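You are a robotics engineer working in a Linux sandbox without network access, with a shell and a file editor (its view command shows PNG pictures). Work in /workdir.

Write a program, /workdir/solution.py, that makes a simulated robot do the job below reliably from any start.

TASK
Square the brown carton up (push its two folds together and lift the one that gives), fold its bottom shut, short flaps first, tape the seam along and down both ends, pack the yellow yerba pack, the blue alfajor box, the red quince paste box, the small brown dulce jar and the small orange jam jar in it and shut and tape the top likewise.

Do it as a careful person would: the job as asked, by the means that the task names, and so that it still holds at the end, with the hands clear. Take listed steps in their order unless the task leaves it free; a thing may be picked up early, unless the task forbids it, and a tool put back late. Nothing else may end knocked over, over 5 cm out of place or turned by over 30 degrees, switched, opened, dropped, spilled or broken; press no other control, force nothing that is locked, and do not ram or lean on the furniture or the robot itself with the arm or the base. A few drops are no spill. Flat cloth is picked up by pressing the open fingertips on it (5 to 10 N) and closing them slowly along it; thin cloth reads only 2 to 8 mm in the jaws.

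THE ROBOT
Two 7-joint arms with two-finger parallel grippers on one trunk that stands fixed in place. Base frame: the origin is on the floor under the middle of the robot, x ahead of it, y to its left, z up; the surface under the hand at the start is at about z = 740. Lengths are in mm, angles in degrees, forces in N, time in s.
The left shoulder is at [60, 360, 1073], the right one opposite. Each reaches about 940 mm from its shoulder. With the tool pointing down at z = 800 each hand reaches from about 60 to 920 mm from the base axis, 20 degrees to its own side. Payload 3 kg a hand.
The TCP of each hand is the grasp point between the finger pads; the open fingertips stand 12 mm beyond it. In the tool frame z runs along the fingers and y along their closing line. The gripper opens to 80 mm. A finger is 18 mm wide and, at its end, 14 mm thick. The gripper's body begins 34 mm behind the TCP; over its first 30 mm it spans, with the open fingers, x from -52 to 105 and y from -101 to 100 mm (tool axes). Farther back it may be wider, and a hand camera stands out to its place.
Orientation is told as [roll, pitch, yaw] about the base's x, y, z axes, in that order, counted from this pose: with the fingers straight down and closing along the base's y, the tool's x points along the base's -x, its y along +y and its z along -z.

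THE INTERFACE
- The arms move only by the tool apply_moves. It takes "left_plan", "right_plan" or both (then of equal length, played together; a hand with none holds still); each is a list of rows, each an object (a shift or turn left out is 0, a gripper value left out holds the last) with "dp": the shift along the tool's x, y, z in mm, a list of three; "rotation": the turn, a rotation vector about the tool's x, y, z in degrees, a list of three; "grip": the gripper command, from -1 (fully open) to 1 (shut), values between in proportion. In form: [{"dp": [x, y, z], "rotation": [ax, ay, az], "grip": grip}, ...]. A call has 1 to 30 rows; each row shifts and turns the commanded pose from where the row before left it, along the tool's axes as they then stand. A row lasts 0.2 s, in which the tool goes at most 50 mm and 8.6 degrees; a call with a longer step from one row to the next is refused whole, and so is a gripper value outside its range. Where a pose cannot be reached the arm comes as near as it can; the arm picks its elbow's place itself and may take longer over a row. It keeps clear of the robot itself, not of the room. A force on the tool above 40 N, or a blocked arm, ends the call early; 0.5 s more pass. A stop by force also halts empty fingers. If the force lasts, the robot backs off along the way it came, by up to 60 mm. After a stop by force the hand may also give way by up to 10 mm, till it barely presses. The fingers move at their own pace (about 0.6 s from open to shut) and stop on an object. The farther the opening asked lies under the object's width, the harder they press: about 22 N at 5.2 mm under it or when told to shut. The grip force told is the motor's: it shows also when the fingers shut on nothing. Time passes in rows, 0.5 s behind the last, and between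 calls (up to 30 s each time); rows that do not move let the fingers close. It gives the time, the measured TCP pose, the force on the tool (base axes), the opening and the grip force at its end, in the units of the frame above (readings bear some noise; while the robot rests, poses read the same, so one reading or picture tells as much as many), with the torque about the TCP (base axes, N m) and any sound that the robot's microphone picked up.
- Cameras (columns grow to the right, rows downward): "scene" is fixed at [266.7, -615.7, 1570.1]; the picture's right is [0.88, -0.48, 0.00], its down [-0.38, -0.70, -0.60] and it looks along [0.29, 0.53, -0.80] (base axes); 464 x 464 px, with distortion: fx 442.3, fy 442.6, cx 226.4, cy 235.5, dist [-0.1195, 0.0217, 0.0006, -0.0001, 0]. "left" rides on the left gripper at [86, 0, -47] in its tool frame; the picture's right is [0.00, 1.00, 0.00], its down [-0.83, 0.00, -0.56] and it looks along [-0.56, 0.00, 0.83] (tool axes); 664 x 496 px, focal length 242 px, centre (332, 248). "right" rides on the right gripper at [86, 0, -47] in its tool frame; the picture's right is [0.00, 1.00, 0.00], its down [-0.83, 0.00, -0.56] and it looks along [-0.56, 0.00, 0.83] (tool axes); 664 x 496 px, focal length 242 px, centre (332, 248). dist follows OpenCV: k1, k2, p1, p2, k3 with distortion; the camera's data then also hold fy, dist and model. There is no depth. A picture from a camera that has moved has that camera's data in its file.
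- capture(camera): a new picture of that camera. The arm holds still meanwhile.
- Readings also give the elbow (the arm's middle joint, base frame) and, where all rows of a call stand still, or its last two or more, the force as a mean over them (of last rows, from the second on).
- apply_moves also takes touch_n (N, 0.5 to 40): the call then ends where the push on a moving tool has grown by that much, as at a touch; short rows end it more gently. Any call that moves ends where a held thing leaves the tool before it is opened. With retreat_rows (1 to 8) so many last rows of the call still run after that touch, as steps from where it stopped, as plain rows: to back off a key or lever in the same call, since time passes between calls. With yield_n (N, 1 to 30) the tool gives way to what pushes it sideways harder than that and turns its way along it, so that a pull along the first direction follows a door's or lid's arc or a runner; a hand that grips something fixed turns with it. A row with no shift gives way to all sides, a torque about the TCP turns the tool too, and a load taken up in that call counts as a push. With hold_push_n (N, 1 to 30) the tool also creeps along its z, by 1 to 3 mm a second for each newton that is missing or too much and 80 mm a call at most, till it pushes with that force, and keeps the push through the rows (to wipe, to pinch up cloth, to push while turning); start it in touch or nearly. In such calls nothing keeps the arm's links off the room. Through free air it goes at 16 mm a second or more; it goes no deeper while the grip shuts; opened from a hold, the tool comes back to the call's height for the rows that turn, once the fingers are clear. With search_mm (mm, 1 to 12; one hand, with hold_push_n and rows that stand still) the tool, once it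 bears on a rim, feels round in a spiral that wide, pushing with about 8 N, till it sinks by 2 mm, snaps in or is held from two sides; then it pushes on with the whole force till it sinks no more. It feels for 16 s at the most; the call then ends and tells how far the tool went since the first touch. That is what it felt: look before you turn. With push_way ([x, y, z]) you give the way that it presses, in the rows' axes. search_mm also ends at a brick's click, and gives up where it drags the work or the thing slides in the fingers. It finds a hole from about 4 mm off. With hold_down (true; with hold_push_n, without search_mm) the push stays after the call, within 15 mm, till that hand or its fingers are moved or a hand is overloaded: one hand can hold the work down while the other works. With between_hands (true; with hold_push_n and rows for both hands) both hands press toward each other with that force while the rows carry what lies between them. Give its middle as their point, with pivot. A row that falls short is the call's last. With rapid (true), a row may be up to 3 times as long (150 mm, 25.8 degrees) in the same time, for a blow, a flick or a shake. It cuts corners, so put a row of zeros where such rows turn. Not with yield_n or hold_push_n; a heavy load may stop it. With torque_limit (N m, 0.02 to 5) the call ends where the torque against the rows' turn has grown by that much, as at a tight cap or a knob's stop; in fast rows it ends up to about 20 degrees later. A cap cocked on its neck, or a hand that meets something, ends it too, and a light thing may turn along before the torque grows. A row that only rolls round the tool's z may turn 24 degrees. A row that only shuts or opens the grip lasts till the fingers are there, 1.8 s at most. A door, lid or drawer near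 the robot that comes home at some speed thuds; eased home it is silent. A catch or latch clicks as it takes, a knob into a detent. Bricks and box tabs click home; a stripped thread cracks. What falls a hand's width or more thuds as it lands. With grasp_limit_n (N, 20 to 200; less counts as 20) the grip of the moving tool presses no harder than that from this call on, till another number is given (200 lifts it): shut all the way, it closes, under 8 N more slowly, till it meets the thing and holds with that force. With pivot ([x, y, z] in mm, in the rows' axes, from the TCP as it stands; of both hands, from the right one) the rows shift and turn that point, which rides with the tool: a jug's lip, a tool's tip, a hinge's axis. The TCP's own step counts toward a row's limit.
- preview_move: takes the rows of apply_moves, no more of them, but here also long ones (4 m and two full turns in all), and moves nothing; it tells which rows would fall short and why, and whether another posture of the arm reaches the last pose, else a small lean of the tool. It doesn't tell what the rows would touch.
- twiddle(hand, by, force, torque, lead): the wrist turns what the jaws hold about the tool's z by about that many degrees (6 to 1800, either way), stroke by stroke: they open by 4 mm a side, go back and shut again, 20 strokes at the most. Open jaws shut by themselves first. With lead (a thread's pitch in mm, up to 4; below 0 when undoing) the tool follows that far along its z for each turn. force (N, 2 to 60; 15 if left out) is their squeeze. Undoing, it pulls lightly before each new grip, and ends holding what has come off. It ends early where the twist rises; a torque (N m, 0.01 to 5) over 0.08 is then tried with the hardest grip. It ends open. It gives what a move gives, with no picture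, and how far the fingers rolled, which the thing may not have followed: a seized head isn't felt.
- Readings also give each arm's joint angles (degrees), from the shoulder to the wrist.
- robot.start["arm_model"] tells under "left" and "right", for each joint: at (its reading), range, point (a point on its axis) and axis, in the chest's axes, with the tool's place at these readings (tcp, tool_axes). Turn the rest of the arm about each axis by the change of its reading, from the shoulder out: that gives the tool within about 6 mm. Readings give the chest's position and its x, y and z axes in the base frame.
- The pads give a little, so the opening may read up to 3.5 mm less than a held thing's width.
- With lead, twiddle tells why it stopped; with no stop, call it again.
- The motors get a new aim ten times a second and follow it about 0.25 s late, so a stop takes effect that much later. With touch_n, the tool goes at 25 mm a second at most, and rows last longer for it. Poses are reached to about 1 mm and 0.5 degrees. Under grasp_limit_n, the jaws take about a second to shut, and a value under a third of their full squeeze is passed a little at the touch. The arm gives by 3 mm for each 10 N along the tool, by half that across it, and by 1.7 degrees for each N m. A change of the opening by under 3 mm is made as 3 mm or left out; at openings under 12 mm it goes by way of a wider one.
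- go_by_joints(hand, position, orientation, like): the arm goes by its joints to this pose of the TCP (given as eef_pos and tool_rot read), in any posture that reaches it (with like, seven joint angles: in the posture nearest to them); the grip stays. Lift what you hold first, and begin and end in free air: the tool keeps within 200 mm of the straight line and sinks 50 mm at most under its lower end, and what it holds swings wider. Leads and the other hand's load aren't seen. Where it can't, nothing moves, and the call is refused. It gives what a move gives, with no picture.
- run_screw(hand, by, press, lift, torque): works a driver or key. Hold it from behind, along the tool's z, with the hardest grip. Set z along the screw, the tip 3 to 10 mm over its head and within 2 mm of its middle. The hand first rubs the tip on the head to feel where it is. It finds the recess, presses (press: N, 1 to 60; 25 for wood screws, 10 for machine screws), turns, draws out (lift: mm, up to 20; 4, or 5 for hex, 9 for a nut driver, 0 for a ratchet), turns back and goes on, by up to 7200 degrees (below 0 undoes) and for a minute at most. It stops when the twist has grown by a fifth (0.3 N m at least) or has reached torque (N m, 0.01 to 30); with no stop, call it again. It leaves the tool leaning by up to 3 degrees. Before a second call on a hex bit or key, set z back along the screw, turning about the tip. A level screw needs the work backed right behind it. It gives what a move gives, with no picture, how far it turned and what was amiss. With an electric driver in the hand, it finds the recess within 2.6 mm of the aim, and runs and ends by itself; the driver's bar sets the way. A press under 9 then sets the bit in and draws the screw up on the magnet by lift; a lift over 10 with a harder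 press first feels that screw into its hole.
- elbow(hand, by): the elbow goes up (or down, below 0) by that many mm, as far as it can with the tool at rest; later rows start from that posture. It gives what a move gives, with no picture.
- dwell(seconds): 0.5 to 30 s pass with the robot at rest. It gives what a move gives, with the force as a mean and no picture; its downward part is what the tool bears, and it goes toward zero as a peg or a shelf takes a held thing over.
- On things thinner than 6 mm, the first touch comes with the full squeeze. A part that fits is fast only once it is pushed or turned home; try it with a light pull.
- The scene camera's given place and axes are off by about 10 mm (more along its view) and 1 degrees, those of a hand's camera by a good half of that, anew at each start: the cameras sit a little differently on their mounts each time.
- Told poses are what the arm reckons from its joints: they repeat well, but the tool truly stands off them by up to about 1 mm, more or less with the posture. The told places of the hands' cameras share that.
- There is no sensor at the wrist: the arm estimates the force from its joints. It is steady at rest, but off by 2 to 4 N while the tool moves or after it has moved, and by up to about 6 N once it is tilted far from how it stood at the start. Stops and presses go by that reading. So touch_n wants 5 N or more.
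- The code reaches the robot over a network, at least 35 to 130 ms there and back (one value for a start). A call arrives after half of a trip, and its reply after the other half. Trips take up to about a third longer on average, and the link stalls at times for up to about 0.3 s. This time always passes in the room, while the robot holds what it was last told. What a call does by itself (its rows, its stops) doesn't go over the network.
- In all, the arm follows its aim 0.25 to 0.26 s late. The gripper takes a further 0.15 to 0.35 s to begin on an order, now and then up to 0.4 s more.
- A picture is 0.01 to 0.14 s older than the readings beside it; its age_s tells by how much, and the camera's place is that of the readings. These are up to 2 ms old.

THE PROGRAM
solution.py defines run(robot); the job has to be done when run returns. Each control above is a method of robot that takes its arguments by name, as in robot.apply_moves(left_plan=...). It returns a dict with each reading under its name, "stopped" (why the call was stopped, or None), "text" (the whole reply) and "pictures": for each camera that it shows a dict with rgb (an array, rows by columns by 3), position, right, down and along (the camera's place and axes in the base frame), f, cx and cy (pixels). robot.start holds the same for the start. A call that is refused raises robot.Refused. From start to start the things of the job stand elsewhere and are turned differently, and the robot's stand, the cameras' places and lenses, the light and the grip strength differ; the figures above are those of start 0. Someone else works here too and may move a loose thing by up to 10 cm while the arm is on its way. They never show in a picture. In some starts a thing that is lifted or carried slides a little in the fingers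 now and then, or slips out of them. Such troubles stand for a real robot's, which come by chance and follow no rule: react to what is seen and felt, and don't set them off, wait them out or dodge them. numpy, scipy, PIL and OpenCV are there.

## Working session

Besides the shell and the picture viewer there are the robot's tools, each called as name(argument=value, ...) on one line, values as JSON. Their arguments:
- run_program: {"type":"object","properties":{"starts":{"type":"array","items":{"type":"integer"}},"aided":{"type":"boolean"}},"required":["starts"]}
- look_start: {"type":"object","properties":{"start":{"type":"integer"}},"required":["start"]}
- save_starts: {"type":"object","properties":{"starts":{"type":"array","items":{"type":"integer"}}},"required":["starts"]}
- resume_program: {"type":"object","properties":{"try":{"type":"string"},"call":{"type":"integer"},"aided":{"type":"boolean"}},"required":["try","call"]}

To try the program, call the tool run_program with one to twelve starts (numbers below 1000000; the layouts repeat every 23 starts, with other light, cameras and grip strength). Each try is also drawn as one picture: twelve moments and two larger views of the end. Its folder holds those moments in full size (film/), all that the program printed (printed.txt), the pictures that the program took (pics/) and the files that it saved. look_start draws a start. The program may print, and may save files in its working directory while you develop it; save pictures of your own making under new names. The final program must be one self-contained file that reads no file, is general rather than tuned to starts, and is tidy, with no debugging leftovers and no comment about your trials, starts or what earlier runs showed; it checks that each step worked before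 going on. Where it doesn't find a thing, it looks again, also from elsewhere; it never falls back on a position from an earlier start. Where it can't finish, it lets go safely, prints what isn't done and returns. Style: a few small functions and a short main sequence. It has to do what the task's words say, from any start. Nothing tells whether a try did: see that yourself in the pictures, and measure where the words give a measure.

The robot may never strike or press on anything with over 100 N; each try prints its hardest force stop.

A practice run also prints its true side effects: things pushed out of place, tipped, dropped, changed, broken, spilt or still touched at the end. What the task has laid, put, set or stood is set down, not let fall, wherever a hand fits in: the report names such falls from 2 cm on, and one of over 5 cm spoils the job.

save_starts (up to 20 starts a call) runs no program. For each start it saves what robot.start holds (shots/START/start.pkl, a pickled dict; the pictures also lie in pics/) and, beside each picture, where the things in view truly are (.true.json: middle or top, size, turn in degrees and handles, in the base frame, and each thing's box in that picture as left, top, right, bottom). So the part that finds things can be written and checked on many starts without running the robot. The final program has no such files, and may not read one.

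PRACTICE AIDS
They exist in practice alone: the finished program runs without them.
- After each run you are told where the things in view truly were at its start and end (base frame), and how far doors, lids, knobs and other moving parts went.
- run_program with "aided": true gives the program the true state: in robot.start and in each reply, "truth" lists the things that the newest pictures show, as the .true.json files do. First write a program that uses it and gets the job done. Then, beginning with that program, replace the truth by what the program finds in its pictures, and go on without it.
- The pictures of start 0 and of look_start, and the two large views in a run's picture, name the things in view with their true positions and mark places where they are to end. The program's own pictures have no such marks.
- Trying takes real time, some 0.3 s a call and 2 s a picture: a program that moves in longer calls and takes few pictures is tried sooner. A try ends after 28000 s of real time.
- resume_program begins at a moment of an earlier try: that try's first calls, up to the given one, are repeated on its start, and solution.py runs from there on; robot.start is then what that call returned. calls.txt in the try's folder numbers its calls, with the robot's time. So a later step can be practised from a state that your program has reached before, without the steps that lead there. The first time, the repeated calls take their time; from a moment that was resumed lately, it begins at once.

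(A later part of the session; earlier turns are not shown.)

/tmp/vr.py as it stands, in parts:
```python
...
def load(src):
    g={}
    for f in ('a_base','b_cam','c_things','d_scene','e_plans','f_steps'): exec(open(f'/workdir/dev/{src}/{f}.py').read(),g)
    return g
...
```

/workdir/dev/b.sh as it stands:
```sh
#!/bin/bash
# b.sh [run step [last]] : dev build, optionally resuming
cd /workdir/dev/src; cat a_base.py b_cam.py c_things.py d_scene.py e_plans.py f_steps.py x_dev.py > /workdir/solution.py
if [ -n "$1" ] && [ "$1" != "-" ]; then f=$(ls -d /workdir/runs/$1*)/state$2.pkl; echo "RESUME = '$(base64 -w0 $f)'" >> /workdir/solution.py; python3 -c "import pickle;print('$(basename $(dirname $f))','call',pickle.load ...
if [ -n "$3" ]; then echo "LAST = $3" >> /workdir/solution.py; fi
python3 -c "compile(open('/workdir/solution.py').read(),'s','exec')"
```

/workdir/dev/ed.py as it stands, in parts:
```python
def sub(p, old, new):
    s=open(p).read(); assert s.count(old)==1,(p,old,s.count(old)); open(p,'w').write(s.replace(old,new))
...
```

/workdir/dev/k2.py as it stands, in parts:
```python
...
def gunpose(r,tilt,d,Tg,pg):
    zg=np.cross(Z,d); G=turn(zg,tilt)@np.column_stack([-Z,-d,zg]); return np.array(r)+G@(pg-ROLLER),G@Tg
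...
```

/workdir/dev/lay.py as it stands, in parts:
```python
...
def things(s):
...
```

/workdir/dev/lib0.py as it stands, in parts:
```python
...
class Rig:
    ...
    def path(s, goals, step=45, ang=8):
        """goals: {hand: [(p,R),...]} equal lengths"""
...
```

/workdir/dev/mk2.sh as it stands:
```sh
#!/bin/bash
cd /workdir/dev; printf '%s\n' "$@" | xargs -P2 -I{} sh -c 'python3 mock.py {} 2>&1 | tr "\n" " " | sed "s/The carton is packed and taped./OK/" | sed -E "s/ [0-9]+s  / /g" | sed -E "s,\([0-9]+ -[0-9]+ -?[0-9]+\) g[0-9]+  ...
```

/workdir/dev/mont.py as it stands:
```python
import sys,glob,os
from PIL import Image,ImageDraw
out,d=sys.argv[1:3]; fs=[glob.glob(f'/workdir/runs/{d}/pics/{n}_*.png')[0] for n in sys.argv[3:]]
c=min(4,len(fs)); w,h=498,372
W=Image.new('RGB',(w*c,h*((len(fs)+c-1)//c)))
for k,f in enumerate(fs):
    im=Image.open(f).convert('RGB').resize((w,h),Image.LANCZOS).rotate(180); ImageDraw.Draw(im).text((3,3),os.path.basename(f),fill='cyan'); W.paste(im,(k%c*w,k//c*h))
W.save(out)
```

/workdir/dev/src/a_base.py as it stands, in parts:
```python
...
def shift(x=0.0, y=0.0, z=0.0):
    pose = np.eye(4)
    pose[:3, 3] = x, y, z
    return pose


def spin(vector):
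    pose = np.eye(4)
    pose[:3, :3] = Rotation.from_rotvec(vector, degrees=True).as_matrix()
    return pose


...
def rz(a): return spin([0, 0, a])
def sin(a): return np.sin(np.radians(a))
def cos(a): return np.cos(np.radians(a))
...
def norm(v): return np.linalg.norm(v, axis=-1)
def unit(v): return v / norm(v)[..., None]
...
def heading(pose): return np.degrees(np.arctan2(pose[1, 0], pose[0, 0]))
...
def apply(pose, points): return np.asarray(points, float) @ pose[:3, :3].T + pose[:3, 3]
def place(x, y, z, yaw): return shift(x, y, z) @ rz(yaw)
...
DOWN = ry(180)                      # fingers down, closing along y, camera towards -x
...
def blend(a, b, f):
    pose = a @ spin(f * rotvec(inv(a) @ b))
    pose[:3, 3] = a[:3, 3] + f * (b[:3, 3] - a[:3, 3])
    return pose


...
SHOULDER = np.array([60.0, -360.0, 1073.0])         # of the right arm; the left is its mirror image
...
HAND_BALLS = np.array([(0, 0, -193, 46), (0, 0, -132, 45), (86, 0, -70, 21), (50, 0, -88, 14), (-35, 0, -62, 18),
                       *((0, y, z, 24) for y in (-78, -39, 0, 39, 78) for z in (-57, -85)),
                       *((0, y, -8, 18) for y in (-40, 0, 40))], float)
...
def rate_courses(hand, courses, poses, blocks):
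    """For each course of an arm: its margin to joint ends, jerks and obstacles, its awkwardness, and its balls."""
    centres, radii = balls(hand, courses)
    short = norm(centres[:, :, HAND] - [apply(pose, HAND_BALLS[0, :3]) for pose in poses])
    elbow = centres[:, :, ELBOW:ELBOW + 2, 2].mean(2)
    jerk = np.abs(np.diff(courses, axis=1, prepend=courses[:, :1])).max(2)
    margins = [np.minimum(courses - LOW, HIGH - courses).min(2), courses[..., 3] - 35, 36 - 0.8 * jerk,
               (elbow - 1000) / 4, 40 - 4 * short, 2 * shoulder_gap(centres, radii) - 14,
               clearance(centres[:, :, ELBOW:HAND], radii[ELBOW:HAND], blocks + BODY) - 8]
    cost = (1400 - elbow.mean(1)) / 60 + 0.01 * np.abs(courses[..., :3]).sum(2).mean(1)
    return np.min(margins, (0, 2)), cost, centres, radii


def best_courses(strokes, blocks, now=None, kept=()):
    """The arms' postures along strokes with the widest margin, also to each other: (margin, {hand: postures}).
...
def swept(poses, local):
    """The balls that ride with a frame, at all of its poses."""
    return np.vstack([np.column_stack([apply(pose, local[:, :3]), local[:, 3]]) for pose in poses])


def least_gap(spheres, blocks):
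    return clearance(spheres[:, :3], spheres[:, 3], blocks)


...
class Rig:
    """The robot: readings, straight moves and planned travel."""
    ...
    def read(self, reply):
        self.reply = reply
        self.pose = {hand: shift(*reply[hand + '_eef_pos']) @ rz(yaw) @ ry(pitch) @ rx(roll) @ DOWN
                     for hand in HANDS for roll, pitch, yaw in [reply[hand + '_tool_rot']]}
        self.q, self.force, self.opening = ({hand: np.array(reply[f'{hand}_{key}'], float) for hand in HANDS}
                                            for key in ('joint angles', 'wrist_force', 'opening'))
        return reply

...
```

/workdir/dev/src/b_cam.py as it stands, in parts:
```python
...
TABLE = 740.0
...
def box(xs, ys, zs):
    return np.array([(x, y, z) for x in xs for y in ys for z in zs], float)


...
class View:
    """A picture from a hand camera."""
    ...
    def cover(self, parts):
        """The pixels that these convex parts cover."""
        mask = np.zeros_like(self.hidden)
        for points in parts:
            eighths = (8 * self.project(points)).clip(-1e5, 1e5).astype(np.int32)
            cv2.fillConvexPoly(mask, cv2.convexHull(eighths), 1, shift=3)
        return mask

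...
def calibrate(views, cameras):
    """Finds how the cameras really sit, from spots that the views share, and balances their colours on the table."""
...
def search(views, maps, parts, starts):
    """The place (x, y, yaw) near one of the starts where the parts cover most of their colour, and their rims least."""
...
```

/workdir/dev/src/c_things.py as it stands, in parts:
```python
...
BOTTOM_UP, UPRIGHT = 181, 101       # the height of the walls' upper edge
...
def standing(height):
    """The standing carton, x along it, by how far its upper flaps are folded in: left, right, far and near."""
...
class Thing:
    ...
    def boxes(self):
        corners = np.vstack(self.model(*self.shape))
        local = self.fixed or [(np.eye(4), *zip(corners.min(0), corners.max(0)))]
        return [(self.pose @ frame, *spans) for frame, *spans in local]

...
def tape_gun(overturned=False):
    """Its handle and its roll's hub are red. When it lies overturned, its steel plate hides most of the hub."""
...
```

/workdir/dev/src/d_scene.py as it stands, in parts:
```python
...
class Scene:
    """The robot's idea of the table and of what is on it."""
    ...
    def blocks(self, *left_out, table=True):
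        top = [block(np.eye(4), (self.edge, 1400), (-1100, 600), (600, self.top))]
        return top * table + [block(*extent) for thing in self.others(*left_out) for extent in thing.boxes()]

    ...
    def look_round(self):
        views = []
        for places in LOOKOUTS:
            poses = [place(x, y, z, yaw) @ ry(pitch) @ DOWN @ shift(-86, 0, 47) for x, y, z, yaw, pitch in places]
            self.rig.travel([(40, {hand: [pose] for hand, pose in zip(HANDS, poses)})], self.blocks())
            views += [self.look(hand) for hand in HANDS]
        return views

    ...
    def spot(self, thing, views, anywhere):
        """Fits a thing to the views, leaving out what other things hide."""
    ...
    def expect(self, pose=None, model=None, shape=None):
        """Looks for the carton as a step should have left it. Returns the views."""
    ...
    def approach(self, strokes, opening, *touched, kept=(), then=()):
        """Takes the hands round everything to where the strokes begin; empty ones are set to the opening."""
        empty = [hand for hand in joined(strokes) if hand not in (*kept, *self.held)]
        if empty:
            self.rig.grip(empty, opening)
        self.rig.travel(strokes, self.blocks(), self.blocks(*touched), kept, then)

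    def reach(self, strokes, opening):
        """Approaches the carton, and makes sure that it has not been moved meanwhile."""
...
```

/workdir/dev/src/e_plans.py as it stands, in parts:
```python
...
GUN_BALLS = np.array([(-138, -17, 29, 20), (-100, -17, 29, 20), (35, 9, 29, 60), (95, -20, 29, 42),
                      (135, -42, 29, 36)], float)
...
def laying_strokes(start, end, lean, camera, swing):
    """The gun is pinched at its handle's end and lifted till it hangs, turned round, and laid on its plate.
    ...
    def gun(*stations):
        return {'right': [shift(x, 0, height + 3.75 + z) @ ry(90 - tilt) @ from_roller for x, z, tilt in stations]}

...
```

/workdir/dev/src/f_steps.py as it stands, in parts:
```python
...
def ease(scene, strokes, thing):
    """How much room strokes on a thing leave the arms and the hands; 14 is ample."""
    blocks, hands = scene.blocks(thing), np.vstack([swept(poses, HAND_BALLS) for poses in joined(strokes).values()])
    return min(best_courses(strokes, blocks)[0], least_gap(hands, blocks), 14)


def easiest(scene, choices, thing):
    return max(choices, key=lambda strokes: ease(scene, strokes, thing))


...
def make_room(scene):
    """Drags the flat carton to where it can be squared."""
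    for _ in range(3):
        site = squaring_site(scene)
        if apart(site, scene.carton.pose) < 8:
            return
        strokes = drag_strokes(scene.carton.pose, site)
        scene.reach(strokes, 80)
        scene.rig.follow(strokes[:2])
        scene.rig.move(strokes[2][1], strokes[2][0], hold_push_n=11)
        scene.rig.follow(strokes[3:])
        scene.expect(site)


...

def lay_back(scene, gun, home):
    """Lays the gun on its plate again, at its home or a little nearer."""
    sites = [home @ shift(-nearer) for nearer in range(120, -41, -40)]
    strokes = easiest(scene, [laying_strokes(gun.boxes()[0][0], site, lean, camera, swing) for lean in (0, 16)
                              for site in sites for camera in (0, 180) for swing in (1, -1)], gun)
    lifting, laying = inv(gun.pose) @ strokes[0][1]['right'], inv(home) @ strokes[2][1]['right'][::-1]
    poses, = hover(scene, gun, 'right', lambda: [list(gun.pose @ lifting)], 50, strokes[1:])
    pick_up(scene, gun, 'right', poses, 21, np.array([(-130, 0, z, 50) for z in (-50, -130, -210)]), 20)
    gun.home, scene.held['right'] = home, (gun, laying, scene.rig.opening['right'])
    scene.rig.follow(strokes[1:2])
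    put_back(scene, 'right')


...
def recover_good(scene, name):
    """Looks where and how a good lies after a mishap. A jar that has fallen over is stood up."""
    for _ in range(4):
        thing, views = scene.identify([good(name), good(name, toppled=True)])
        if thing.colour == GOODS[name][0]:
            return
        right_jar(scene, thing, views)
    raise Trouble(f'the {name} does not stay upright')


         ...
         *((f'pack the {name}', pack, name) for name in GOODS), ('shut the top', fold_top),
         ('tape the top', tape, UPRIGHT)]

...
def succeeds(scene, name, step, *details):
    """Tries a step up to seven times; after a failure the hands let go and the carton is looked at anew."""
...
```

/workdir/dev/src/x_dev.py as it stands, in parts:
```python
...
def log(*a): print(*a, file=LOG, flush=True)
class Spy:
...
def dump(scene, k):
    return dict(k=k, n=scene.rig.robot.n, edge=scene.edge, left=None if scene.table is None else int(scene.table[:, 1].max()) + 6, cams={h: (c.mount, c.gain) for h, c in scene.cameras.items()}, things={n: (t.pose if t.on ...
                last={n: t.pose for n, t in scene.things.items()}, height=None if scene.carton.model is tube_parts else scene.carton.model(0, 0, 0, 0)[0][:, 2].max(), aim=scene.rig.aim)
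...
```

resume_program(try="114_start5023", call=303)

```text
start 5023: the program ran to its end; ended at 465 s after 0 calls; force stops 0; side effects: none; picture: runs/116_start5023/film.png
truly, at the start (base frame, mm): yellow yerba pack middle [558.0, 169.0, 775.0], turned 101.0 degrees; brown carton inside top [370.0, -174.0, 823.0], turned -79.0 degrees; blue alfajor box middle [468.0, 151.0, 771.0], turned 101.0 degrees; red quince paste box middle [690.0, 196.0, 767.0], turned 101.0 degrees; small brown dulce jar middle [642.0, 133.0, 779.0], turned 101.0 degrees; small orange jam jar middle [621.0, 235.0, 779.0], turned 101.0 degrees; carton leaflet middle [721.0, -226.0, 873.0], turned -84.0 degrees; green parts tray middle [571.0, 172.0, 746.0], turned 101.0 degrees; brown carton back top flap middle [532.0, -306.0, 751.0], turned to 0.0 degrees (shut 90.0, open 0.0); brown carton back wall middle [443.0, -323.0, 751.0], turned to 178.0 degrees (shut 90.0, open 0.0); brown carton front top flap middle [503.0, -149.0, 742.0], turned to 0.0 degrees (shut 90.0, open 0.0); brown carton left top flap middle [492.0, -110.0, 748.0], turned to 0.0 degrees (shut 90.0, open 0.0); brown carton back bottom flap middle [353.0, -339.0, 751.0], turned to 0.0 degrees (shut 90.0, open 0.0); brown carton left wall middle [406.0, -126.0, 748.0], turned to 2.0 degrees (shut 90.0, open 0.0); red tape gun middle [423.0, -575.0, 769.0], turned 16.0 degrees; brown carton front bottom flap middle [324.0, -182.0, 742.0], turned to 0.0 degrees (shut 90.0, open 0.0)
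truly, at the end (base frame, mm): brown carton middle [434.0, -90.0, 871.0], turned -158.0 degrees; yellow yerba pack middle [558.0, 169.0, 775.0], turned 101.0 degrees; brown carton inside top [464.0, -166.0, 916.0], turned -158.0 degrees; blue alfajor box middle [468.0, 151.0, 771.0], turned 101.0 degrees; red quince paste box middle [690.0, 196.0, 767.0], turned 101.0 degrees; small brown dulce jar middle [642.0, 133.0, 779.0], turned 101.0 degrees; small orange jam jar middle [621.0, 235.0, 779.0], turned 101.0 degrees; brown carton back wall middle [488.0, -244.0, 871.0], turned to 92.4 degrees (shut 90.0, open 0.0); brown carton back top flap middle [488.0, -244.0, 780.0], turned to 0.5 degrees (shut 90.0, open 0.0); brown carton front top flap middle [434.0, -91.0, 780.0], turned to 1.1 degrees (shut 90.0, open 0.0); brown carton back bottom flap middle [473.0, -207.0, 922.0], turned to 90.3 degrees (shut 90.0, open 0.0); brown carton front bottom flap middle [449.0, -128.0, 922.0], turned to 90.3 degrees (shut 90.0, open 0.0); brown carton right bottom flap middle [386.0, -198.0, 918.0], turned to 90.8 degrees (shut 90.0, open 0.0); brown carton left bottom flap middle [536.0, -136.0, 918.0], turned to 90.6 degrees (shut 90.0, open 0.0); brown carton right wall middle [348.0, -212.0, 871.0], turned to 87.6 degrees (shut 90.0, open 0.0); brown carton left wall middle [574.0, -123.0, 871.0], turned to 87.6 degrees (shut 90.0, open 0.0)
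truly, parts that move: brown carton back top flap turns from 90 (shut) to 0 (open) degrees: 0 at the start, -0.1 to 1.5 on the way, 0.5 at the end; brown carton back wall turns from 90 (shut) to 0 (open) degrees: 178 at the start, 45.8 to 178 on the way, 92.4 at the end; brown carton front top flap turns from 90 (shut) to 0 (open) degrees: 0 at the start, 0 to 1.7 on the way, 1.1 at the end; brown carton left top flap turns from 90 (shut) to 0 (open) degrees: 0 at the start, 0 to 0 on the way, 0 at the end; brown carton back bottom flap turns from 90 (shut) to 0 (open) degrees: 0 at the start, 0 to 90.3 on the way, 90.3 at the end; brown carton left wall turns from 90 (shut) to 0 (open) degrees: 2 at the start, 2 to 134.2 on the way, 87.6 at the end; brown carton front bottom flap turns from 90 (shut) to 0 (open) degrees: 0 at the start, -0.2 to 90.3 on the way, 90.3 at the end; brown carton left bottom flap turns from 90 (shut) to 0 (open) degrees: 0 at the start, 0 to 165.2 on the way, 90.6 at the end
['left_eef_pos: [419.4, -54.8, 859.7]', 'left_joint angles: [-15.5, 36.8, 52.4, 139.1, 143.9, 46.1, -194.1]']
```

```bash
cd /workdir; cp dev/solution_113.py solution.py; md5sum solution.py
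```

```text
dd3768620254ae2d43cd679788e43bb6  solution.py
```

```bash
cd /workdir; cat > solution.py <<'EOF'
def run(robot):
    print([l for l in robot.start['text'].splitlines() if 'left_joint' in l or 'left_eef' in l])
EOF
grep -n -B1 -A22 'def laying_strokes' dev/src/e_plans.py; grep -n -A8 'def fetching_strokes' dev/src/e_plans.py; grep -n '^GUN' -A1 dev/src/e_plans.py; awk '$2>940 && $2<1075' runs/114_start5021/calls.txt | awk '{printf "%s:%s:%s ", $1,$2,substr($4,1,3)}'
```

```text
186-
187:def laying_strokes(start, end, lean, camera, swing):
188-    """The gun is pinched at its handle's end and lifted till it hangs, turned round, and laid on its plate.
189-
190-    On the way down the hand leans and runs ahead, so that the gun's nose is dragged and never pushed.
191-    """
192-    outwards = spin(lean * unit(np.cross(start[:3, 3] - SHOULDER, (0, 0, 1))))
193-    hand, over = shift(0, 0, 2 + lean / 3) @ outwards @ rz(heading(start) + camera) @ DOWN, 180 * (start[2, 2] < 0)
194-    up = [shift(*apply(start, (x, -17, 29))) @ hand @ shift(0, 0, -back)
195-          for x, back in ((-45, 150), (-130, 60), (-130, 0), (-130, 308))]
196-    stations = (180, 330), (180, 291), (120, 284), (55, 266), (-20, 226), (-80, 170), (-120, 103), (-140, 29)
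197-    down = [end @ shift(x, -17, z) @ ry((29 - z) / 10) @ rz(camera + over) @ DOWN for x, z in stations]
198-    turn = (heading(end) + over - heading(start)) % 360 - 360 * (swing < 0)
199-    halfway = shift(*(down[0] - up[3])[:3, 3] / 2) @ up[3] @ rz(-turn / 2)
200-    return [(40, {'right': up}), (15, {'right': [halfway, down[0]]}), (8, {'right': down})]
201-
202-
203-def taping_strokes(height, press=0, longer=0):
204-    """The gun's roller goes up the far end, along the seam and down the near end, where the blade cuts the tape.
205-
206-    On the ends the aim goes ever deeper, because the handle gives way in the fingers. The open left fingertips
207-    hold both long flaps down: first ahead of the gun and then, having let it by, behind it.
208-    """
209-    def gun(*stations):
182:def fetching_strokes(pose):
183-    over, grasp = pose @ shift(-45, -17, 160) @ DOWN, pose @ GUN_GRASP
184-    return [(40, {'right': [over, raised(grasp, 60), grasp, shift(40, -25, 115) @ grasp]})]
185-
186-
187-def laying_strokes(start, end, lean, camera, swing):
188-    """The gun is pinched at its handle's end and lifted till it hangs, turned round, and laid on its plate.
189-
190-    On the way down the hand leans and runs ahead, so that the gun's nose is dragged and never pushed.
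177:GUN_GRASP = shift(-38, -17, 29) @ ry(-19) @ DOWN
178:GUN_BALLS = np.array([(-138, -17, 29, 20), (-100, -17, 29, 20), (35, 9, 29, 60), (95, -20, 29, 42),
179-                      (135, -42, 29, 36)], float)
580:940.4:go_ 581:941.2:app 582:941.2:cap 583:941.3:cap 584:943.0:app 585:944.7:go_ 586:946.2:go_ 587:947.0:app 588:947.1:cap 589:953.2:app 590:954.9:app 591:956.9:app 592:957.7:app 593:961.7:app 594:963.2:dwe 595:964.0:app 596:965.2:app 597:966.4:app 598:967.4:app 599:968.5:app 600:969.3:app 601:970.2:app 602:971.4:app 603:972.2:go_ 604:973.7:go_ 605:975.2:go_ 606:976.6:go_ 607:978.1:go_ 608:979.6:go_ 609:980.4:app 610:980.4:cap 611:980.5:cap 612:982.4:go_ 613:984.0:go_ 614:985.6:go_ 615:987.9:go_ 616:989.4:go_ 617:990.9:go_ 618:991.7:app 619:991.8:cap 620:991.9:cap 621:993.3:go_ 622:994.7:go_ 623:996.1:go_ 624:997.5:go_ 625:998.9:go_ 626:1000.3:go_ 627:1001.9:go_ 628:1002.6:app 629:1002.7:cap 630:1002.8:cap 631:1004.2:go_ 632:1005.7:go_ 633:1007.1:go_ 634:1008.5:go_ 635:1009.9:go_ 636:1011.3:go_ 637:1012.0:app 638:1012.1:cap 639:1012.2:cap 640:1013.7:go_ 641:1015.2:go_ 642:1016.8:go_ 643:1018.2:go_ 644:1019.6:go_ 645:1021.0:go_ 646:1022.4:go_ 647:1023.2:app 648:1023.3:cap 649:1023.3:cap 650:1025.1:go_ 651:1026.7:go_ 652:1028.3:go_ 653:1029.8:go_ 654:1031.4:go_ 655:1032.2:app 656:1032.2:cap 657:1032.3:cap 658:1033.6:go_ 659:1034.9:go_ 660:1036.5:go_ 661:1037.3:app 662:1037.3:cap 663:1037.4:cap 664:1040.2:app 665:1041.8:dwe 666:1042.6:app 667:1043.6:app 668:1044.7:app 669:1045.7:app 670:1046.5:app 671:1047.3:app 672:1048.5:app 673:1050.0:go_ 674:1051.4:go_ 675:1052.9:go_ 676:1054.2:go_ 677:1055.6:go_ 678:1056.9:go_ 679:1057.7:app 680:1057.8:cap 681:1057.9:cap 682:1059.7:go_ 683:1061.3:go_ 684:1062.9:go_ 685:1064.4:go_ 686:1066.0:go_ 687:1067.5:go_ 688:1068.3:app 689:1068.3:cap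 690:1068.4:cap 691:1069.8:go_ 692:1071.2:go_ 693:1072.6:go_ 694:1074.0:go_ 
```

resume_program(try="114_start5023", call=300)

```text
start 5023: the program ran to its end; ended at 463 s after 0 calls; force stops 0; side effects: none; picture: runs/117_start5023/film.png
truly, at the start (base frame, mm): yellow yerba pack middle [558.0, 169.0, 775.0], turned 101.0 degrees; brown carton inside top [370.0, -174.0, 823.0], turned -79.0 degrees; blue alfajor box middle [468.0, 151.0, 771.0], turned 101.0 degrees; red quince paste box middle [690.0, 196.0, 767.0], turned 101.0 degrees; small brown dulce jar middle [642.0, 133.0, 779.0], turned 101.0 degrees; small orange jam jar middle [621.0, 235.0, 779.0], turned 101.0 degrees; carton leaflet middle [721.0, -226.0, 873.0], turned -84.0 degrees; green parts tray middle [571.0, 172.0, 746.0], turned 101.0 degrees; brown carton back top flap middle [532.0, -306.0, 751.0], turned to 0.0 degrees (shut 90.0, open 0.0); brown carton back wall middle [443.0, -323.0, 751.0], turned to 178.0 degrees (shut 90.0, open 0.0); brown carton front top flap middle [503.0, -149.0, 742.0], turned to 0.0 degrees (shut 90.0, open 0.0); brown carton left top flap middle [492.0, -110.0, 748.0], turned to 0.0 degrees (shut 90.0, open 0.0); brown carton back bottom flap middle [353.0, -339.0, 751.0], turned to 0.0 degrees (shut 90.0, open 0.0); brown carton left wall middle [406.0, -126.0, 748.0], turned to 2.0 degrees (shut 90.0, open 0.0); red tape gun middle [423.0, -575.0, 769.0], turned 16.0 degrees; brown carton front bottom flap middle [324.0, -182.0, 742.0], turned to 0.0 degrees (shut 90.0, open 0.0)
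truly, at the end (base frame, mm): brown carton middle [434.0, -90.0, 871.0], turned -158.0 degrees; yellow yerba pack middle [558.0, 169.0, 775.0], turned 101.0 degrees; brown carton inside top [464.0, -166.0, 916.0], turned -158.0 degrees; blue alfajor box middle [468.0, 151.0, 771.0], turned 101.0 degrees; red quince paste box middle [690.0, 196.0, 767.0], turned 101.0 degrees; small brown dulce jar middle [642.0, 133.0, 779.0], turned 101.0 degrees; small orange jam jar middle [621.0, 235.0, 779.0], turned 101.0 degrees; brown carton back bottom flap middle [473.0, -207.0, 922.0], turned to 90.3 degrees (shut 90.0, open 0.0); brown carton front bottom flap middle [449.0, -128.0, 922.0], turned to 90.3 degrees (shut 90.0, open 0.0); brown carton back wall middle [488.0, -244.0, 871.0], turned to 92.4 degrees (shut 90.0, open 0.0); brown carton right bottom flap middle [386.0, -198.0, 918.0], turned to 90.8 degrees (shut 90.0, open 0.0); brown carton left bottom flap middle [536.0, -136.0, 918.0], turned to 90.6 degrees (shut 90.0, open 0.0); brown carton right wall middle [348.0, -212.0, 871.0], turned to 87.6 degrees (shut 90.0, open 0.0); brown carton left wall middle [574.0, -123.0, 871.0], turned to 87.6 degrees (shut 90.0, open 0.0); brown carton front top flap middle [434.0, -91.0, 780.0], turned to 1.1 degrees (shut 90.0, open 0.0); brown carton right top flap middle [348.0, -212.0, 784.0], turned to -0.0 degrees (shut 90.0, open 0.0)
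truly, parts that move: brown carton back top flap turns from 90 (shut) to 0 (open) degrees: 0 at the start, -0.1 to 1.5 on the way, 0.5 at the end; brown carton back wall turns from 90 (shut) to 0 (open) degrees: 178 at the start, 45.8 to 178 on the way, 92.4 at the end; brown carton front top flap turns from 90 (shut) to 0 (open) degrees: 0 at the start, 0 to 1.7 on the way, 1.1 at the end; brown carton left top flap turns from 90 (shut) to 0 (open) degrees: 0 at the start, 0 to 0 on the way, 0 at the end; brown carton back bottom flap turns from 90 (shut) to 0 (open) degrees: 0 at the start, 0 to 90.3 on the way, 90.3 at the end; brown carton left wall turns from 90 (shut) to 0 (open) degrees: 2 at the start, 2 to 134.2 on the way, 87.6 at the end; brown carton front bottom flap turns from 90 (shut) to 0 (open) degrees: 0 at the start, -0.2 to 90.3 on the way, 90.3 at the end; brown carton left bottom flap turns from 90 (shut) to 0 (open) degrees: 0 at the start, 0 to 165.2 on the way, 90.6 at the end
['left_eef_pos: [419.6, -55.0, 989.7]', 'left_joint angles: [-39.4, 3.4, 82.9, 144.6, 143.4, 44.3, -162.2]']
```

```bash
cd /workdir; cp dev/solution_113.py solution.py; md5sum solution.py; python3 dev/mont.py /tmp/m.png 114_start5021 675 686 694 695 704 705 712 713
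```

```text
dd3768620254ae2d43cd679788e43bb6  solution.py
```

View /tmp/m.png

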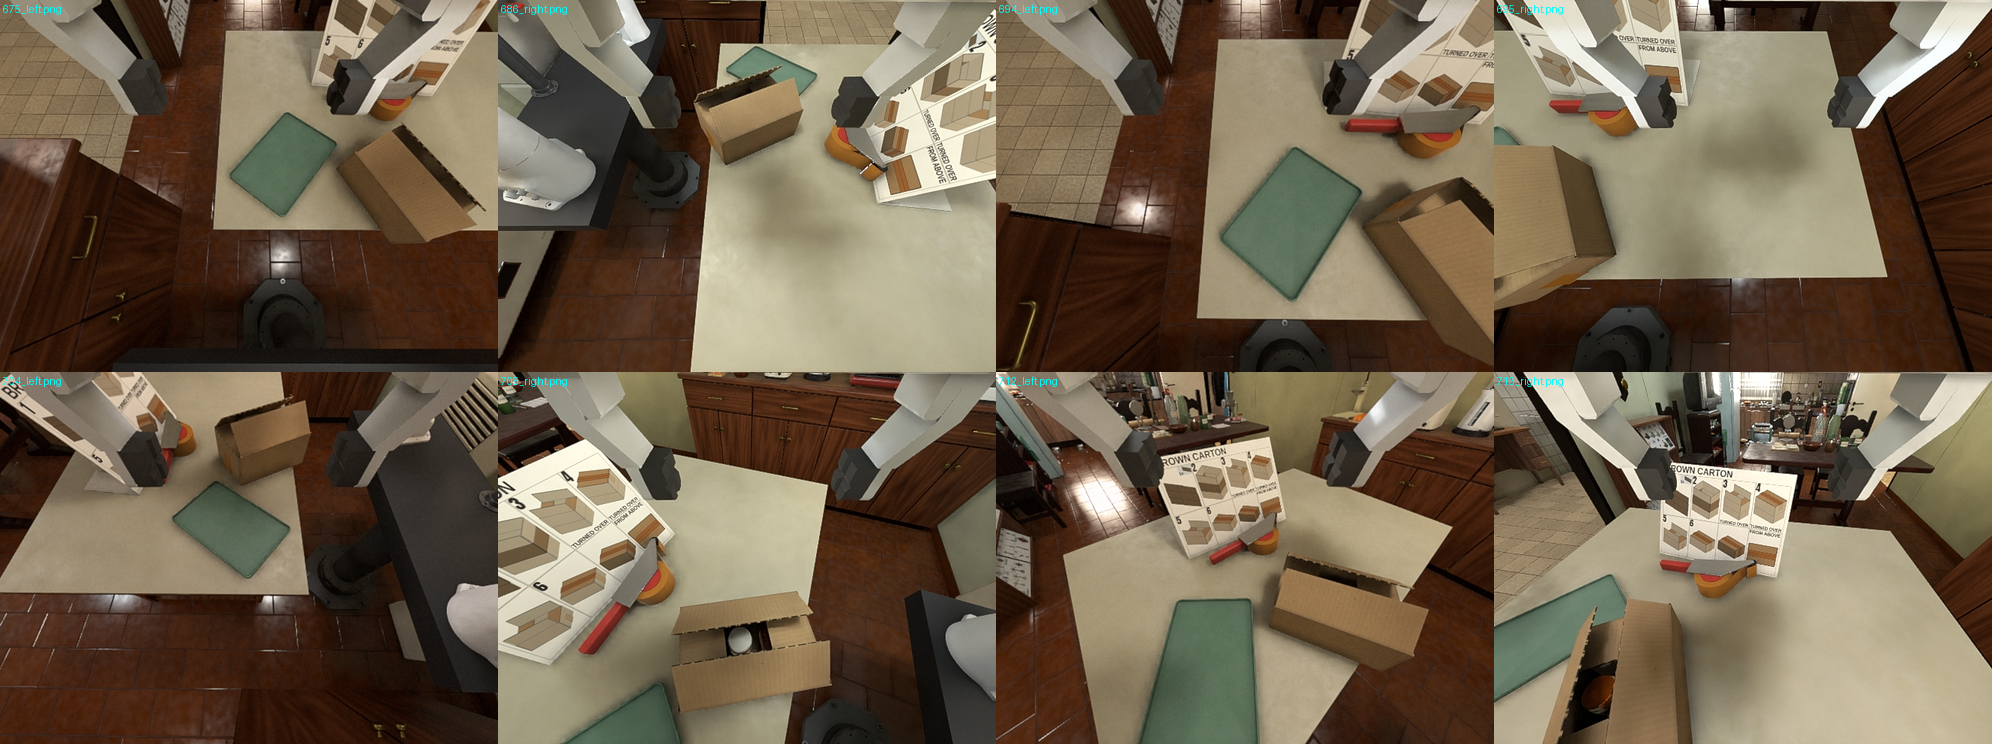

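```bash
cd /workdir; sed -n '/^class Camera/,/def project/p' dev/src/b_cam.py; cat runs/114_start5021/pics/694_left.json | head -c 600; echo; python3 -c "
import json; print(json.load(open('/workdir/dev/layouts.json'))[str(5021%23)])"
```

```text
class Camera:
    """What is known about a hand camera: the error of its mount and its colour balance."""

    def __init__(self):
        self.mount, self.gain = np.eye(4), np.ones(3)


class View:
    """A picture from a hand camera."""

    def __init__(self, camera, picture):
        self.camera, self.rgb = camera, np.asarray(picture['rgb'], np.uint8)
        self.focal, self.centre = picture['f'], np.array([picture['cx'], picture['cy']]) - 0.5
        self.told = shift(*picture['position'])
        self.told[:3, :3] = np.column_stack([picture['right'], picture['down'], picture['along']])
        self.smooth = cv2.GaussianBlur(self.rgb.astype(np.float32) / 255, (0, 0), 0.8)
        self.robot = self.hidden = np.zeros(self.rgb.shape[:2], np.uint8)

    @property
    def pose(self):
        return self.told @ self.camera.mount

    def project(self, points):
{"position": [579.4, 199.3, 1169.5], "right": [-0.0019, 1.0, 0.0019], "down": [0.944, 0.0012, 0.3299], "along": [0.3299, 0.0025, -0.944], "f": 241.5, "cx": 332.0, "cy": 248.0, "age_s": 0.096}
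{'edge': 446, 'leaflet': [931, -233, -7], 'carton': [621.0, -280.0, 4.0], 'yerba pack': [667.0, 82.0, -128.0], 'alfajor box': [739.0, 25.0, -128.0], 'quince box': [561.0, 166.0, -128.0], 'dulce jar': [640.0, 169.0, -128.0], 'jam jar': [576.0, 88.0, -128.0], 'tape gun': [670.0, -659.0, 22.0], 'tray': [656.0, 90.0, -128.0]}
```

```bash
cd /workdir; cat > /tmp/g.py <<'EOF'
import pickle, numpy as np, json, glob, warnings, sys; warnings.simplefilter('ignore')
from PIL import Image, ImageDraw
for f in ('a_base','b_cam','c_things','d_scene','e_plans','f_steps'): exec(open(f'/workdir/dev/src/{f}.py').read())
np.set_printoptions(suppress=True, precision=0, linewidth=200)
L=json.load(open('/workdir/dev/layouts.json'))[str(5021%23)]
sc=Scene(None); sc.edge=L['edge']; sc.top=TABLE
for n in ('leaflet','tray','tape gun'): t=sc.things[n]; t.pose=place(*L[n][:2],TABLE,L[n][2]); t.on_table=True
home=sc.gun.pose
sc.carton.pose=place(563,-192,TABLE,28); sc.carton.model=standing(UPRIGHT); sc.carton.shape=(45,50,88,88); sc.carton.on_table=True
def views(nums):
    V=[]
    for n in nums:
        f=glob.glob(f'/workdir/runs/114_start5021/pics/{n:03d}_*.png')[0]; p=json.load(open(f[:-3]+'json')); p['rgb']=np.array(Image.open(f).convert('RGB')); V.append(View(sc.cameras[f.split('_')[-1][:-4]],p))
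    return V
if __name__=='__main__':
    V=views([7,8]+[int(f.split('/')[-1][:3]) for f in sorted(glob.glob('/workdir/runs/114_start5021/pics/0*.png')) if 10<int(f.split('/')[-1][:3])][:10]); calibrate(V,list(sc.cameras.values()))
    sc.table=box(range(sc.edge,sc.edge+800,6),range(-900,300,6),[TABLE])
    V=views([675,676,685,686,694,695,704,705,712,713,719,720]); sc.gun.on_table=False
    for v in V: v.robot=v.robot|(1-v.cover([sc.table]))
    for o in (False,True):
        g=tape_gun(o); g.pose=home; p,_,q=sc.spot(g,V,True); print(o,p[:2,3],heading(p),round(q,2))
    pickle.dump(p,open('/tmp/gunpose.pkl','wb')); g.pose=p; g.on_table=True; sc.things['tape gun']=g
    print('handle end',apply(g.boxes()[0][0],(-130,-17,29)))
    B=sc.blocks(g)
    for lean in (0,16,28):
      for camera in (0,180):
        for swing in (1,-1):
            r=[]
            for nearer in range(120,-41,-40):
                st=laying_strokes(g.boxes()[0][0],home@shift(-nearer),lean,camera,swing); r.append(round(best_courses(st,B)[0]))
            print(lean,camera,swing,r,'first stroke',round(best_courses(st[:1],B)[0]),'hand',round(least_gap(swept(st[0][1]['right'],HAND_BALLS),B)))
EOF
python3 /tmp/g.py
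```

```text
False [ 910. -144.] 164.9274407081458 0.09
True [ 867. -219.] -92.89144306734227 0.51
handle end [890. -92. 759.]
0 0 1 [-99, -99, -99, -99, -99] first stroke -99 hand 6
0 0 -1 [-99, -99, -99, -99, -99] first stroke -99 hand 6
0 180 1 [-99, -99, -99, -99, -99] first stroke -99 hand 6
0 180 -1 [-99, -99, -99, -99, -99] first stroke -99 hand 6
16 0 1 [-105, -105, -105, -105, -105] first stroke -105 hand 5
16 0 -1 [-106, -105, -105, -105, -105] first stroke -105 hand 5
16 180 1 [-176, -173, -170, -170, -176] first stroke -63 hand 5
16 180 -1 [-63, -63, -63, -63, -63] first stroke -63 hand 5
28 0 1 [-26, -18, -17, -17, -17] first stroke -17 hand 1
28 0 -1 [-17, -17, -17, -17, -17] first stroke -17 hand 1
28 180 1 [-176, -173, -170, -170, -176] first stroke -16 hand 1
28 180 -1 [-16, -16, -16, -16, -16] first stroke -16 hand 1
```

```bash
cd /workdir/dev; cat ed.py; grep -n -A12 'def drag_strokes' src/e_plans.py; cat > /tmp/e.py <<'EOF'
import sys; sys.path.insert(0,'/workdir/dev')
from ed import *
sub(A, """    cost = (1400 - elbow.mean(1)) / 60 + 0.01 * np.abs(courses[..., :3]).sum(2).mean(1)
""", """    cost = (1400 - elbow.mean(1)) / 60 + 0.01 * np.abs(courses[..., :3]).sum(2).mean(1)
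    if len(poses) > 1:                              # from an upright upper arm, the course may go either way round
        cost += 0.2 * np.maximum(15 - np.abs(courses[:, 0, 1]), 0)
""")
sub(A, """                hitch = re.search(r'row (\\d+).*blocked', reply['stopped'] or '')
""", """                hitch = re.search(r'row (\\d+).*blocked(?!.*arm on something)', reply['stopped'] or '')
""")
sub(E, """def laying_strokes(start, end, lean, camera, swing):
""", """def outwards(pose, lean):
    \"\"\"The turn that makes the right hand's fingers point away from its shoulder, for a longer reach.\"\"\"
    return spin(lean * unit(np.cross(pose[:3, 3] - SHOULDER, (0, 0, 1))))


def drawing_strokes(start, way, lean, yaw):
    \"\"\"The fingertips come down on the gun's roll, and drag it along.\"\"\"
    on = shift(*apply(start, (36, 9, 29))[:2], TABLE + 62) @ outwards(start, lean) @ rz(yaw) @ DOWN
    return [(6, {'right': [on @ shift(0, 0, -100), on]}), (8, {'right': [way @ on]}),
            (25, {'right': [way @ on @ shift(0, 0, -100)]})]


def laying_strokes(start, end, lean, camera, swing):
""")
sub(E, """    outwards = spin(lean * unit(np.cross(start[:3, 3] - SHOULDER, (0, 0, 1))))
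    hand, over = shift(0, 0, 2 + lean / 3) @ outwards @ rz(heading(start) + camera) @ DOWN, 180 * (start[2, 2] < 0)
""", """    hand = shift(0, 0, 2 + lean / 3) @ outwards(start, lean) @ rz(heading(start) + camera) @ DOWN
    over = 180 * (start[2, 2] < 0)
""")
sub(F, """def lay_back(scene, gun, home):
    \"\"\"Lays the gun on its plate again, at its home or a little nearer.\"\"\"
""", """def draw_gun_in(scene, gun, home):
    \"\"\"Drags the gun towards its home, where the way is free.\"\"\"
    def merit(way):
        body = swept([blend(start, way @ start, f) for f in (0.5, 1)], GUN_BALLS)
        return 5 * min(least_gap(body, scene.blocks(gun, table=False)), 10) - norm((way @ start - home)[:2, 3])

    rig, start = scene.rig, gun.boxes()[0][0]
    way = max((shift(far * cos(a), far * sin(a)) for a in range(0, 360, 15) for far in (80, 160)), key=merit)
    strokes = easiest(scene, [drawing_strokes(start, way, lean, yaw) for lean in (0, 16, 28) for yaw in (0, 180)], gun)
    scene.approach(strokes, 20, gun)
    rig.move(strokes[0][1], strokes[0][0], touch_n=6)
    rig.move({'right': [way @ rig.pose['right']]}, strokes[1][0], hold_push_n=10)
    rig.follow(strokes[2:])
    gun.pose = way @ gun.pose


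def lay_back(scene, gun, home):
    \"\"\"Lays the gun on its plate again, at its home or a little nearer; one that is hard to get at is drawn in.\"\"\"
""")
sub(F, """                              for site in sites for camera in (0, 180) for swing in (1, -1)], gun)
""", """                              for site in sites for camera in (0, 180) for swing in (1, -1)], gun)
    if ease(scene, strokes, gun) < -8:
        return draw_gun_in(scene, gun, home)
""")
sub(F, """    for _ in range(3):
        upright = tape_gun()
""", """    for _ in range(4):
        upright = tape_gun()
""")
EOF
python3 /tmp/e.py && cat >> /tmp/g.py <<'EOF'
    class R:
        pose={'right':np.eye(4)}
        def move(s,*a,**k): pass
        def follow(s,*a): pass
    sc.rig=R()
    def ap(st,*a): print('drag ease',ease(sc,st,g),best_courses(st,B)[0],st[0][1]['right'][1][:3,2:].T*[[100],[1]], st[1][1]['right'][0][:3,3])
    sc.approach=ap
    draw_gun_in(sc,g,home); print(g.pose[:2,3])
    print([round(max(ease(sc,laying_strokes(g.boxes()[0][0],home@shift(-n),lean,c,s),g) for n in range(120,-41,-40) for c in (0,180) for s in (1,-1))) for lean in (0,16)])
EOF
python3 /tmp/g.py | tail -3
```

```text
def sub(p, old, new):
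    s=open(p).read(); assert s.count(old)==1,(p,old,s.count(old)); open(p,'w').write(s.replace(old,new))
def between(p, a, b, new):
    s=open(p).read(); i=s.index(a); j=s.index(b,i); open(p,'w').write(s[:i]+new+s[j:])
A,B,C,D,E,F,X=('/workdir/dev/src/'+n+'.py' for n in ('a_base','b_cam','c_things','d_scene','e_plans','f_steps','x_dev'))
12:def drag_strokes(start, end):
13-    """The open right fingertips press on the flat carton and draw it along."""
14-    way = [blend(start, end, f) @ shift(0, -80, 22) @ DOWN for f in np.linspace(0, 1, 5)]
15-    return [(25, {'right': [raised(way[0], 90), raised(way[0], 12)]}), (2, {'right': way[:1]}),
16-            (10, {'right': way[1:]}), (40, {'right': [raised(way[-1], 90)]})]
17-
18-
19-def slid(angle):
20-    """How far the lower wall is pushed along while the carton opens by this angle."""
21-    return 60 * (1 - cos(min(angle, 90)))
22-
23-
24-def stop_pose(angle, gap=0, up=0):
 [ 856. -256.  802.]] [ 776. -395.  802.]
[ 787. -358.]
[5, -14]
```

```bash
cd /workdir/dev; cat > /tmp/r7.py <<'EOF'
IN_HAND = False
_dg = draw_gun_in
def draw_gun_in(scene, gun, home):
    log('DRAW', np.round([*gun.pose[:2, 3], heading(gun.pose)])); _dg(scene, gun, home)
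_identify = Scene.identify
def identify(self, forms):
    self.qs = []
    try: r = _identify(self, forms)
    finally: log('Q', forms[0].name, self.qs)
    t = self.rig.robot.T.get('red tape gun', {})
    log('ID', forms.index(r[0]), np.round([*r[0].pose[:2, 3], heading(r[0].pose)]), t.get('centre'), t.get('yaw'), t.get('tilt'))
    return r
Scene.identify = identify
def run(robot):
    spy = Spy(robot, 611); scene = Scene(Rig(spy)); scene.edge, scene.top = 446, TABLE
    scene.table = box(range(446, 1246, 6), range(-900, 300, 6), [TABLE])
    for n, (x, y, a) in {'leaflet': (931, -233, -7), 'tray': (656, 90, -128), 'tape gun': (670, -659, 22), 'carton': (563, -192, 28)}.items():
        scene.things[n].pose, scene.things[n].on_table = place(x, y, TABLE, a), n != 'tape gun'
    scene.gun.home = scene.gun.pose; scene.carton.model, scene.carton.shape = standing(UPRIGHT), (45, 50, 88, 88)
    calibrate(scene.look_round(), list(scene.cameras.values())); scene.expect()
    print(succeeds(scene, 'tape the top', tape, UPRIGHT))
EOF
./b.sh - && cat /tmp/r7.py >> /workdir/solution.py
```

```text
(no output)
```

resume_program(try="114_start5021", call=611, aided=true)

```text
start 5021: the program ran to its end; ended at 1480 s after 346 calls; force stops 0; side effects: none; picture: runs/118_start5021/film.png
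truly, at the start (base frame, mm): brown carton middle [621.0, -280.0, 742.0], turned -86.0 degrees; yellow yerba pack middle [667.0, 82.0, 775.0], turned -128.0 degrees; brown carton inside top [577.0, -284.0, 823.0], turned -86.0 degrees; blue alfajor box middle [739.0, 25.0, 771.0], turned -128.0 degrees; red quince paste box middle [561.0, 166.0, 767.0], turned -128.0 degrees; small brown dulce jar middle [640.0, 169.0, 779.0], turned -128.0 degrees; small orange jam jar middle [576.0, 88.0, 779.0], turned -128.0 degrees; brown carton back bottom flap middle [542.0, -447.0, 751.0], turned to 0.0 degrees (shut 90.0, open 0.0); brown carton front bottom flap middle [530.0, -287.0, 742.0], turned to 0.0 degrees (shut 90.0, open 0.0); brown carton left bottom flap middle [531.0, -247.0, 748.0], turned to 0.0 degrees (shut 90.0, open 0.0); brown carton back wall middle [633.0, -440.0, 751.0], turned to 178.0 degrees (shut 90.0, open 0.0); brown carton left wall middle [618.0, -240.0, 748.0], turned to 2.0 degrees (shut 90.0, open 0.0); brown carton back top flap middle [725.0, -433.0, 751.0], turned to 0.0 degrees (shut 90.0, open 0.0); brown carton front top flap middle [712.0, -273.0, 742.0], turned to 0.0 degrees (shut 90.0, open 0.0); brown carton left top flap middle [705.0, -234.0, 748.0], turned to 0.0 degrees (shut 90.0, open 0.0); red tape gun middle [670.0, -659.0, 769.0], turned 22.0 degrees
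truly, at the end (base frame, mm): brown carton middle [523.0, -121.0, 792.0], turned 28.0 degrees; brown carton right top flap middle [637.0, -156.0, 839.0], turned to 90.0 degrees (shut 90.0, open 0.0); brown carton left top flap middle [491.0, -229.0, 839.0], turned to 90.0 degrees (shut 90.0, open 0.0); brown carton front top flap middle [542.0, -157.0, 843.0], turned to 90.3 degrees (shut 90.0, open 0.0); brown carton back top flap middle [586.0, -227.0, 843.0], turned to 90.2 degrees (shut 90.0, open 0.0); brown carton right wall middle [672.0, -135.0, 792.0], turned to 87.6 degrees (shut 90.0, open 0.0); brown carton left wall middle [456.0, -249.0, 792.0], turned to 87.6 degrees (shut 90.0, open 0.0); green parts tray middle [656.0, 90.0, 746.0], turned -128.0 degrees; brown carton back wall middle [605.0, -263.0, 792.0], turned to 92.4 degrees (shut 90.0, open 0.0); red tape gun middle [674.0, -660.0, 769.0], turned 22.0 degrees
truly, parts that move: brown carton back bottom flap turns from 90 (shut) to 0 (open) degrees: 0 at the start, 0 to 90.3 on the way, 90 at the end; brown carton front bottom flap turns from 90 (shut) to 0 (open) degrees: 0 at the start, -0.1 to 90.3 on the way, 90 at the end; brown carton left bottom flap turns from 90 (shut) to 0 (open) degrees: 0 at the start, 0 to 164.9 on the way, 89.7 at the end; brown carton back wall turns from 90 (shut) to 0 (open) degrees: 178 at the start, 45.7 to 178 on the way, 92.4 at the end; brown carton left wall turns from 90 (shut) to 0 (open) degrees: 2 at the start, 2 to 134.3 on the way, 87.6 at the end; brown carton back top flap turns from 90 (shut) to 0 (open) degrees: 0 at the start, -66.1 to 90.2 on the way, 90.2 at the end; brown carton front top flap turns from 90 (shut) to 0 (open) degrees: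 0 at the start, -65.9 to 90.3 on the way, 90.3 at the end; brown carton left top flap turns from 90 (shut) to 0 (open) degrees: 0 at the start, 0 to 100.1 on the way, 90 at the end
True
```

```bash
cd /workdir; cp dev/solution_113.py solution.py; d=$(ls -d runs/118*); grep -E '^(DRAW|Q|ID|TROUBLE|V|F )' $d/log.txt | cut -c1-170; grep -A16 '^DRAW' $d/log.txt | grep -v go_by | cut -c1-130
```

```text
F 672 carton [ 565. -194.   28.] [46. 52. 93. 85.] [0.81] err [-0.6  2.2] 0.1 Bb90 Bf90 Bl90 Br90 Tb51 Tf44 Tl89 Tr89 w88
Q tape gun [-0.05, 0.61]
ID 1 [ 864. -219.  -93.] None None None
DRAW [ 864. -219.  -93.]
Q tape gun [0.18, 0.79]
ID 1 [ 802. -349.  -96.] [801.0, -348.0, 767.0] -97.0 176
DRAW [ 802. -349.  -96.]
Q tape gun [-0.12, 0.8]
ID 1 [ 728. -481.  -96.] [727.0, -481.0, 767.0] -97.0 176
F 843 tape gun [ 727. -479.  -96.]  [0.69] err [1.9 0.4] -0.7 
Q tape gun [0.83, 0.36]
ID 0 [ 555. -706.   22.] [555.0, -706.0, 769.0] 22.0 0
F 910 tape gun [ 555. -710.   22.]  [0.95] err [1.3 3.4] 0.2 
F 957 carton [ 565. -194.   28.] [86. 88. 85. 84.] [0.87] err [0.4 2.4] 0.1 Bb90 Bf90 Bl90 Br90 Tb90 Tf90 Tl90 Tr90 w88
V tape_shares [1.0, 1.0, 1.0]
DRAW [ 864. -219.  -93.]
  724 apply [3,-31,4,147,6,54,-16] r [-1,0,0] [0,0,-1] 80.0 20.0 
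  728 apply [24,46,-21,84,24,38,-6] r [-1,1,1] [0,3,1] 80.0 20.0 
  729 apply [20,59,-18,73,25,36,-6] r [-2,2,0] [-1,2,1] 80.0 20.2 stopped in row 18 (right hand): the force on the tool changed by
  730 apply [10,45,-13,98,29,24,-24] r [-1,3,1] [4,6,14] 80.0 19.2 
  731 apply [12,34,-16,106,26,28,-22] r [0,3,0] [3,3,0] 80.0 20.0 
  736 apply [9,-12,9,114,6,93,17] [11,-16,-3,118,1,94,8] lr [-1,1,2] [1,1,0] 80.0 20.0 
--
DRAW [ 802. -349.  -96.]
  781 apply [3,-31,5,147,5,54,-16] r [2,2,0] [1,3,0] 80.0 20.0 
  785 apply [1,42,-4,81,3,57,-4] r [0,3,0] [1,1,-2] 80.0 20.0 
  786 apply [0,51,-3,80,3,49,-4] r [0,3,1] [2,3,-1] 80.0 20.0 stopped in row 18 (right hand): the force on the tool changed by as 
  787 apply [-10,42,-4,98,4,40,-17] r [0,3,2] [2,4,12] 80.0 20.2 
  788 apply [-10,33,-5,99,3,49,-16] r [-1,3,1] [-1,2,-1] 80.0 20.0 
  793 apply [9,-13,9,114,6,93,17] [10,-16,-2,118,1,94,8] lr [0,1,0] [1,2,0] 80.0 20.0 
```

```bash
cd /workdir/dev; awk 'length>120{print FILENAME": "FNR}' src/[a-f]_*.py; ./mk2.sh $(seq 0 22) > /tmp/mock.txt 2>&1; cut -c1-260 /tmp/mock.txt
```

```text
Still running in the background as job /tmp/bash_jobs.1000/dd39ded24d98 (pid 28601).
```

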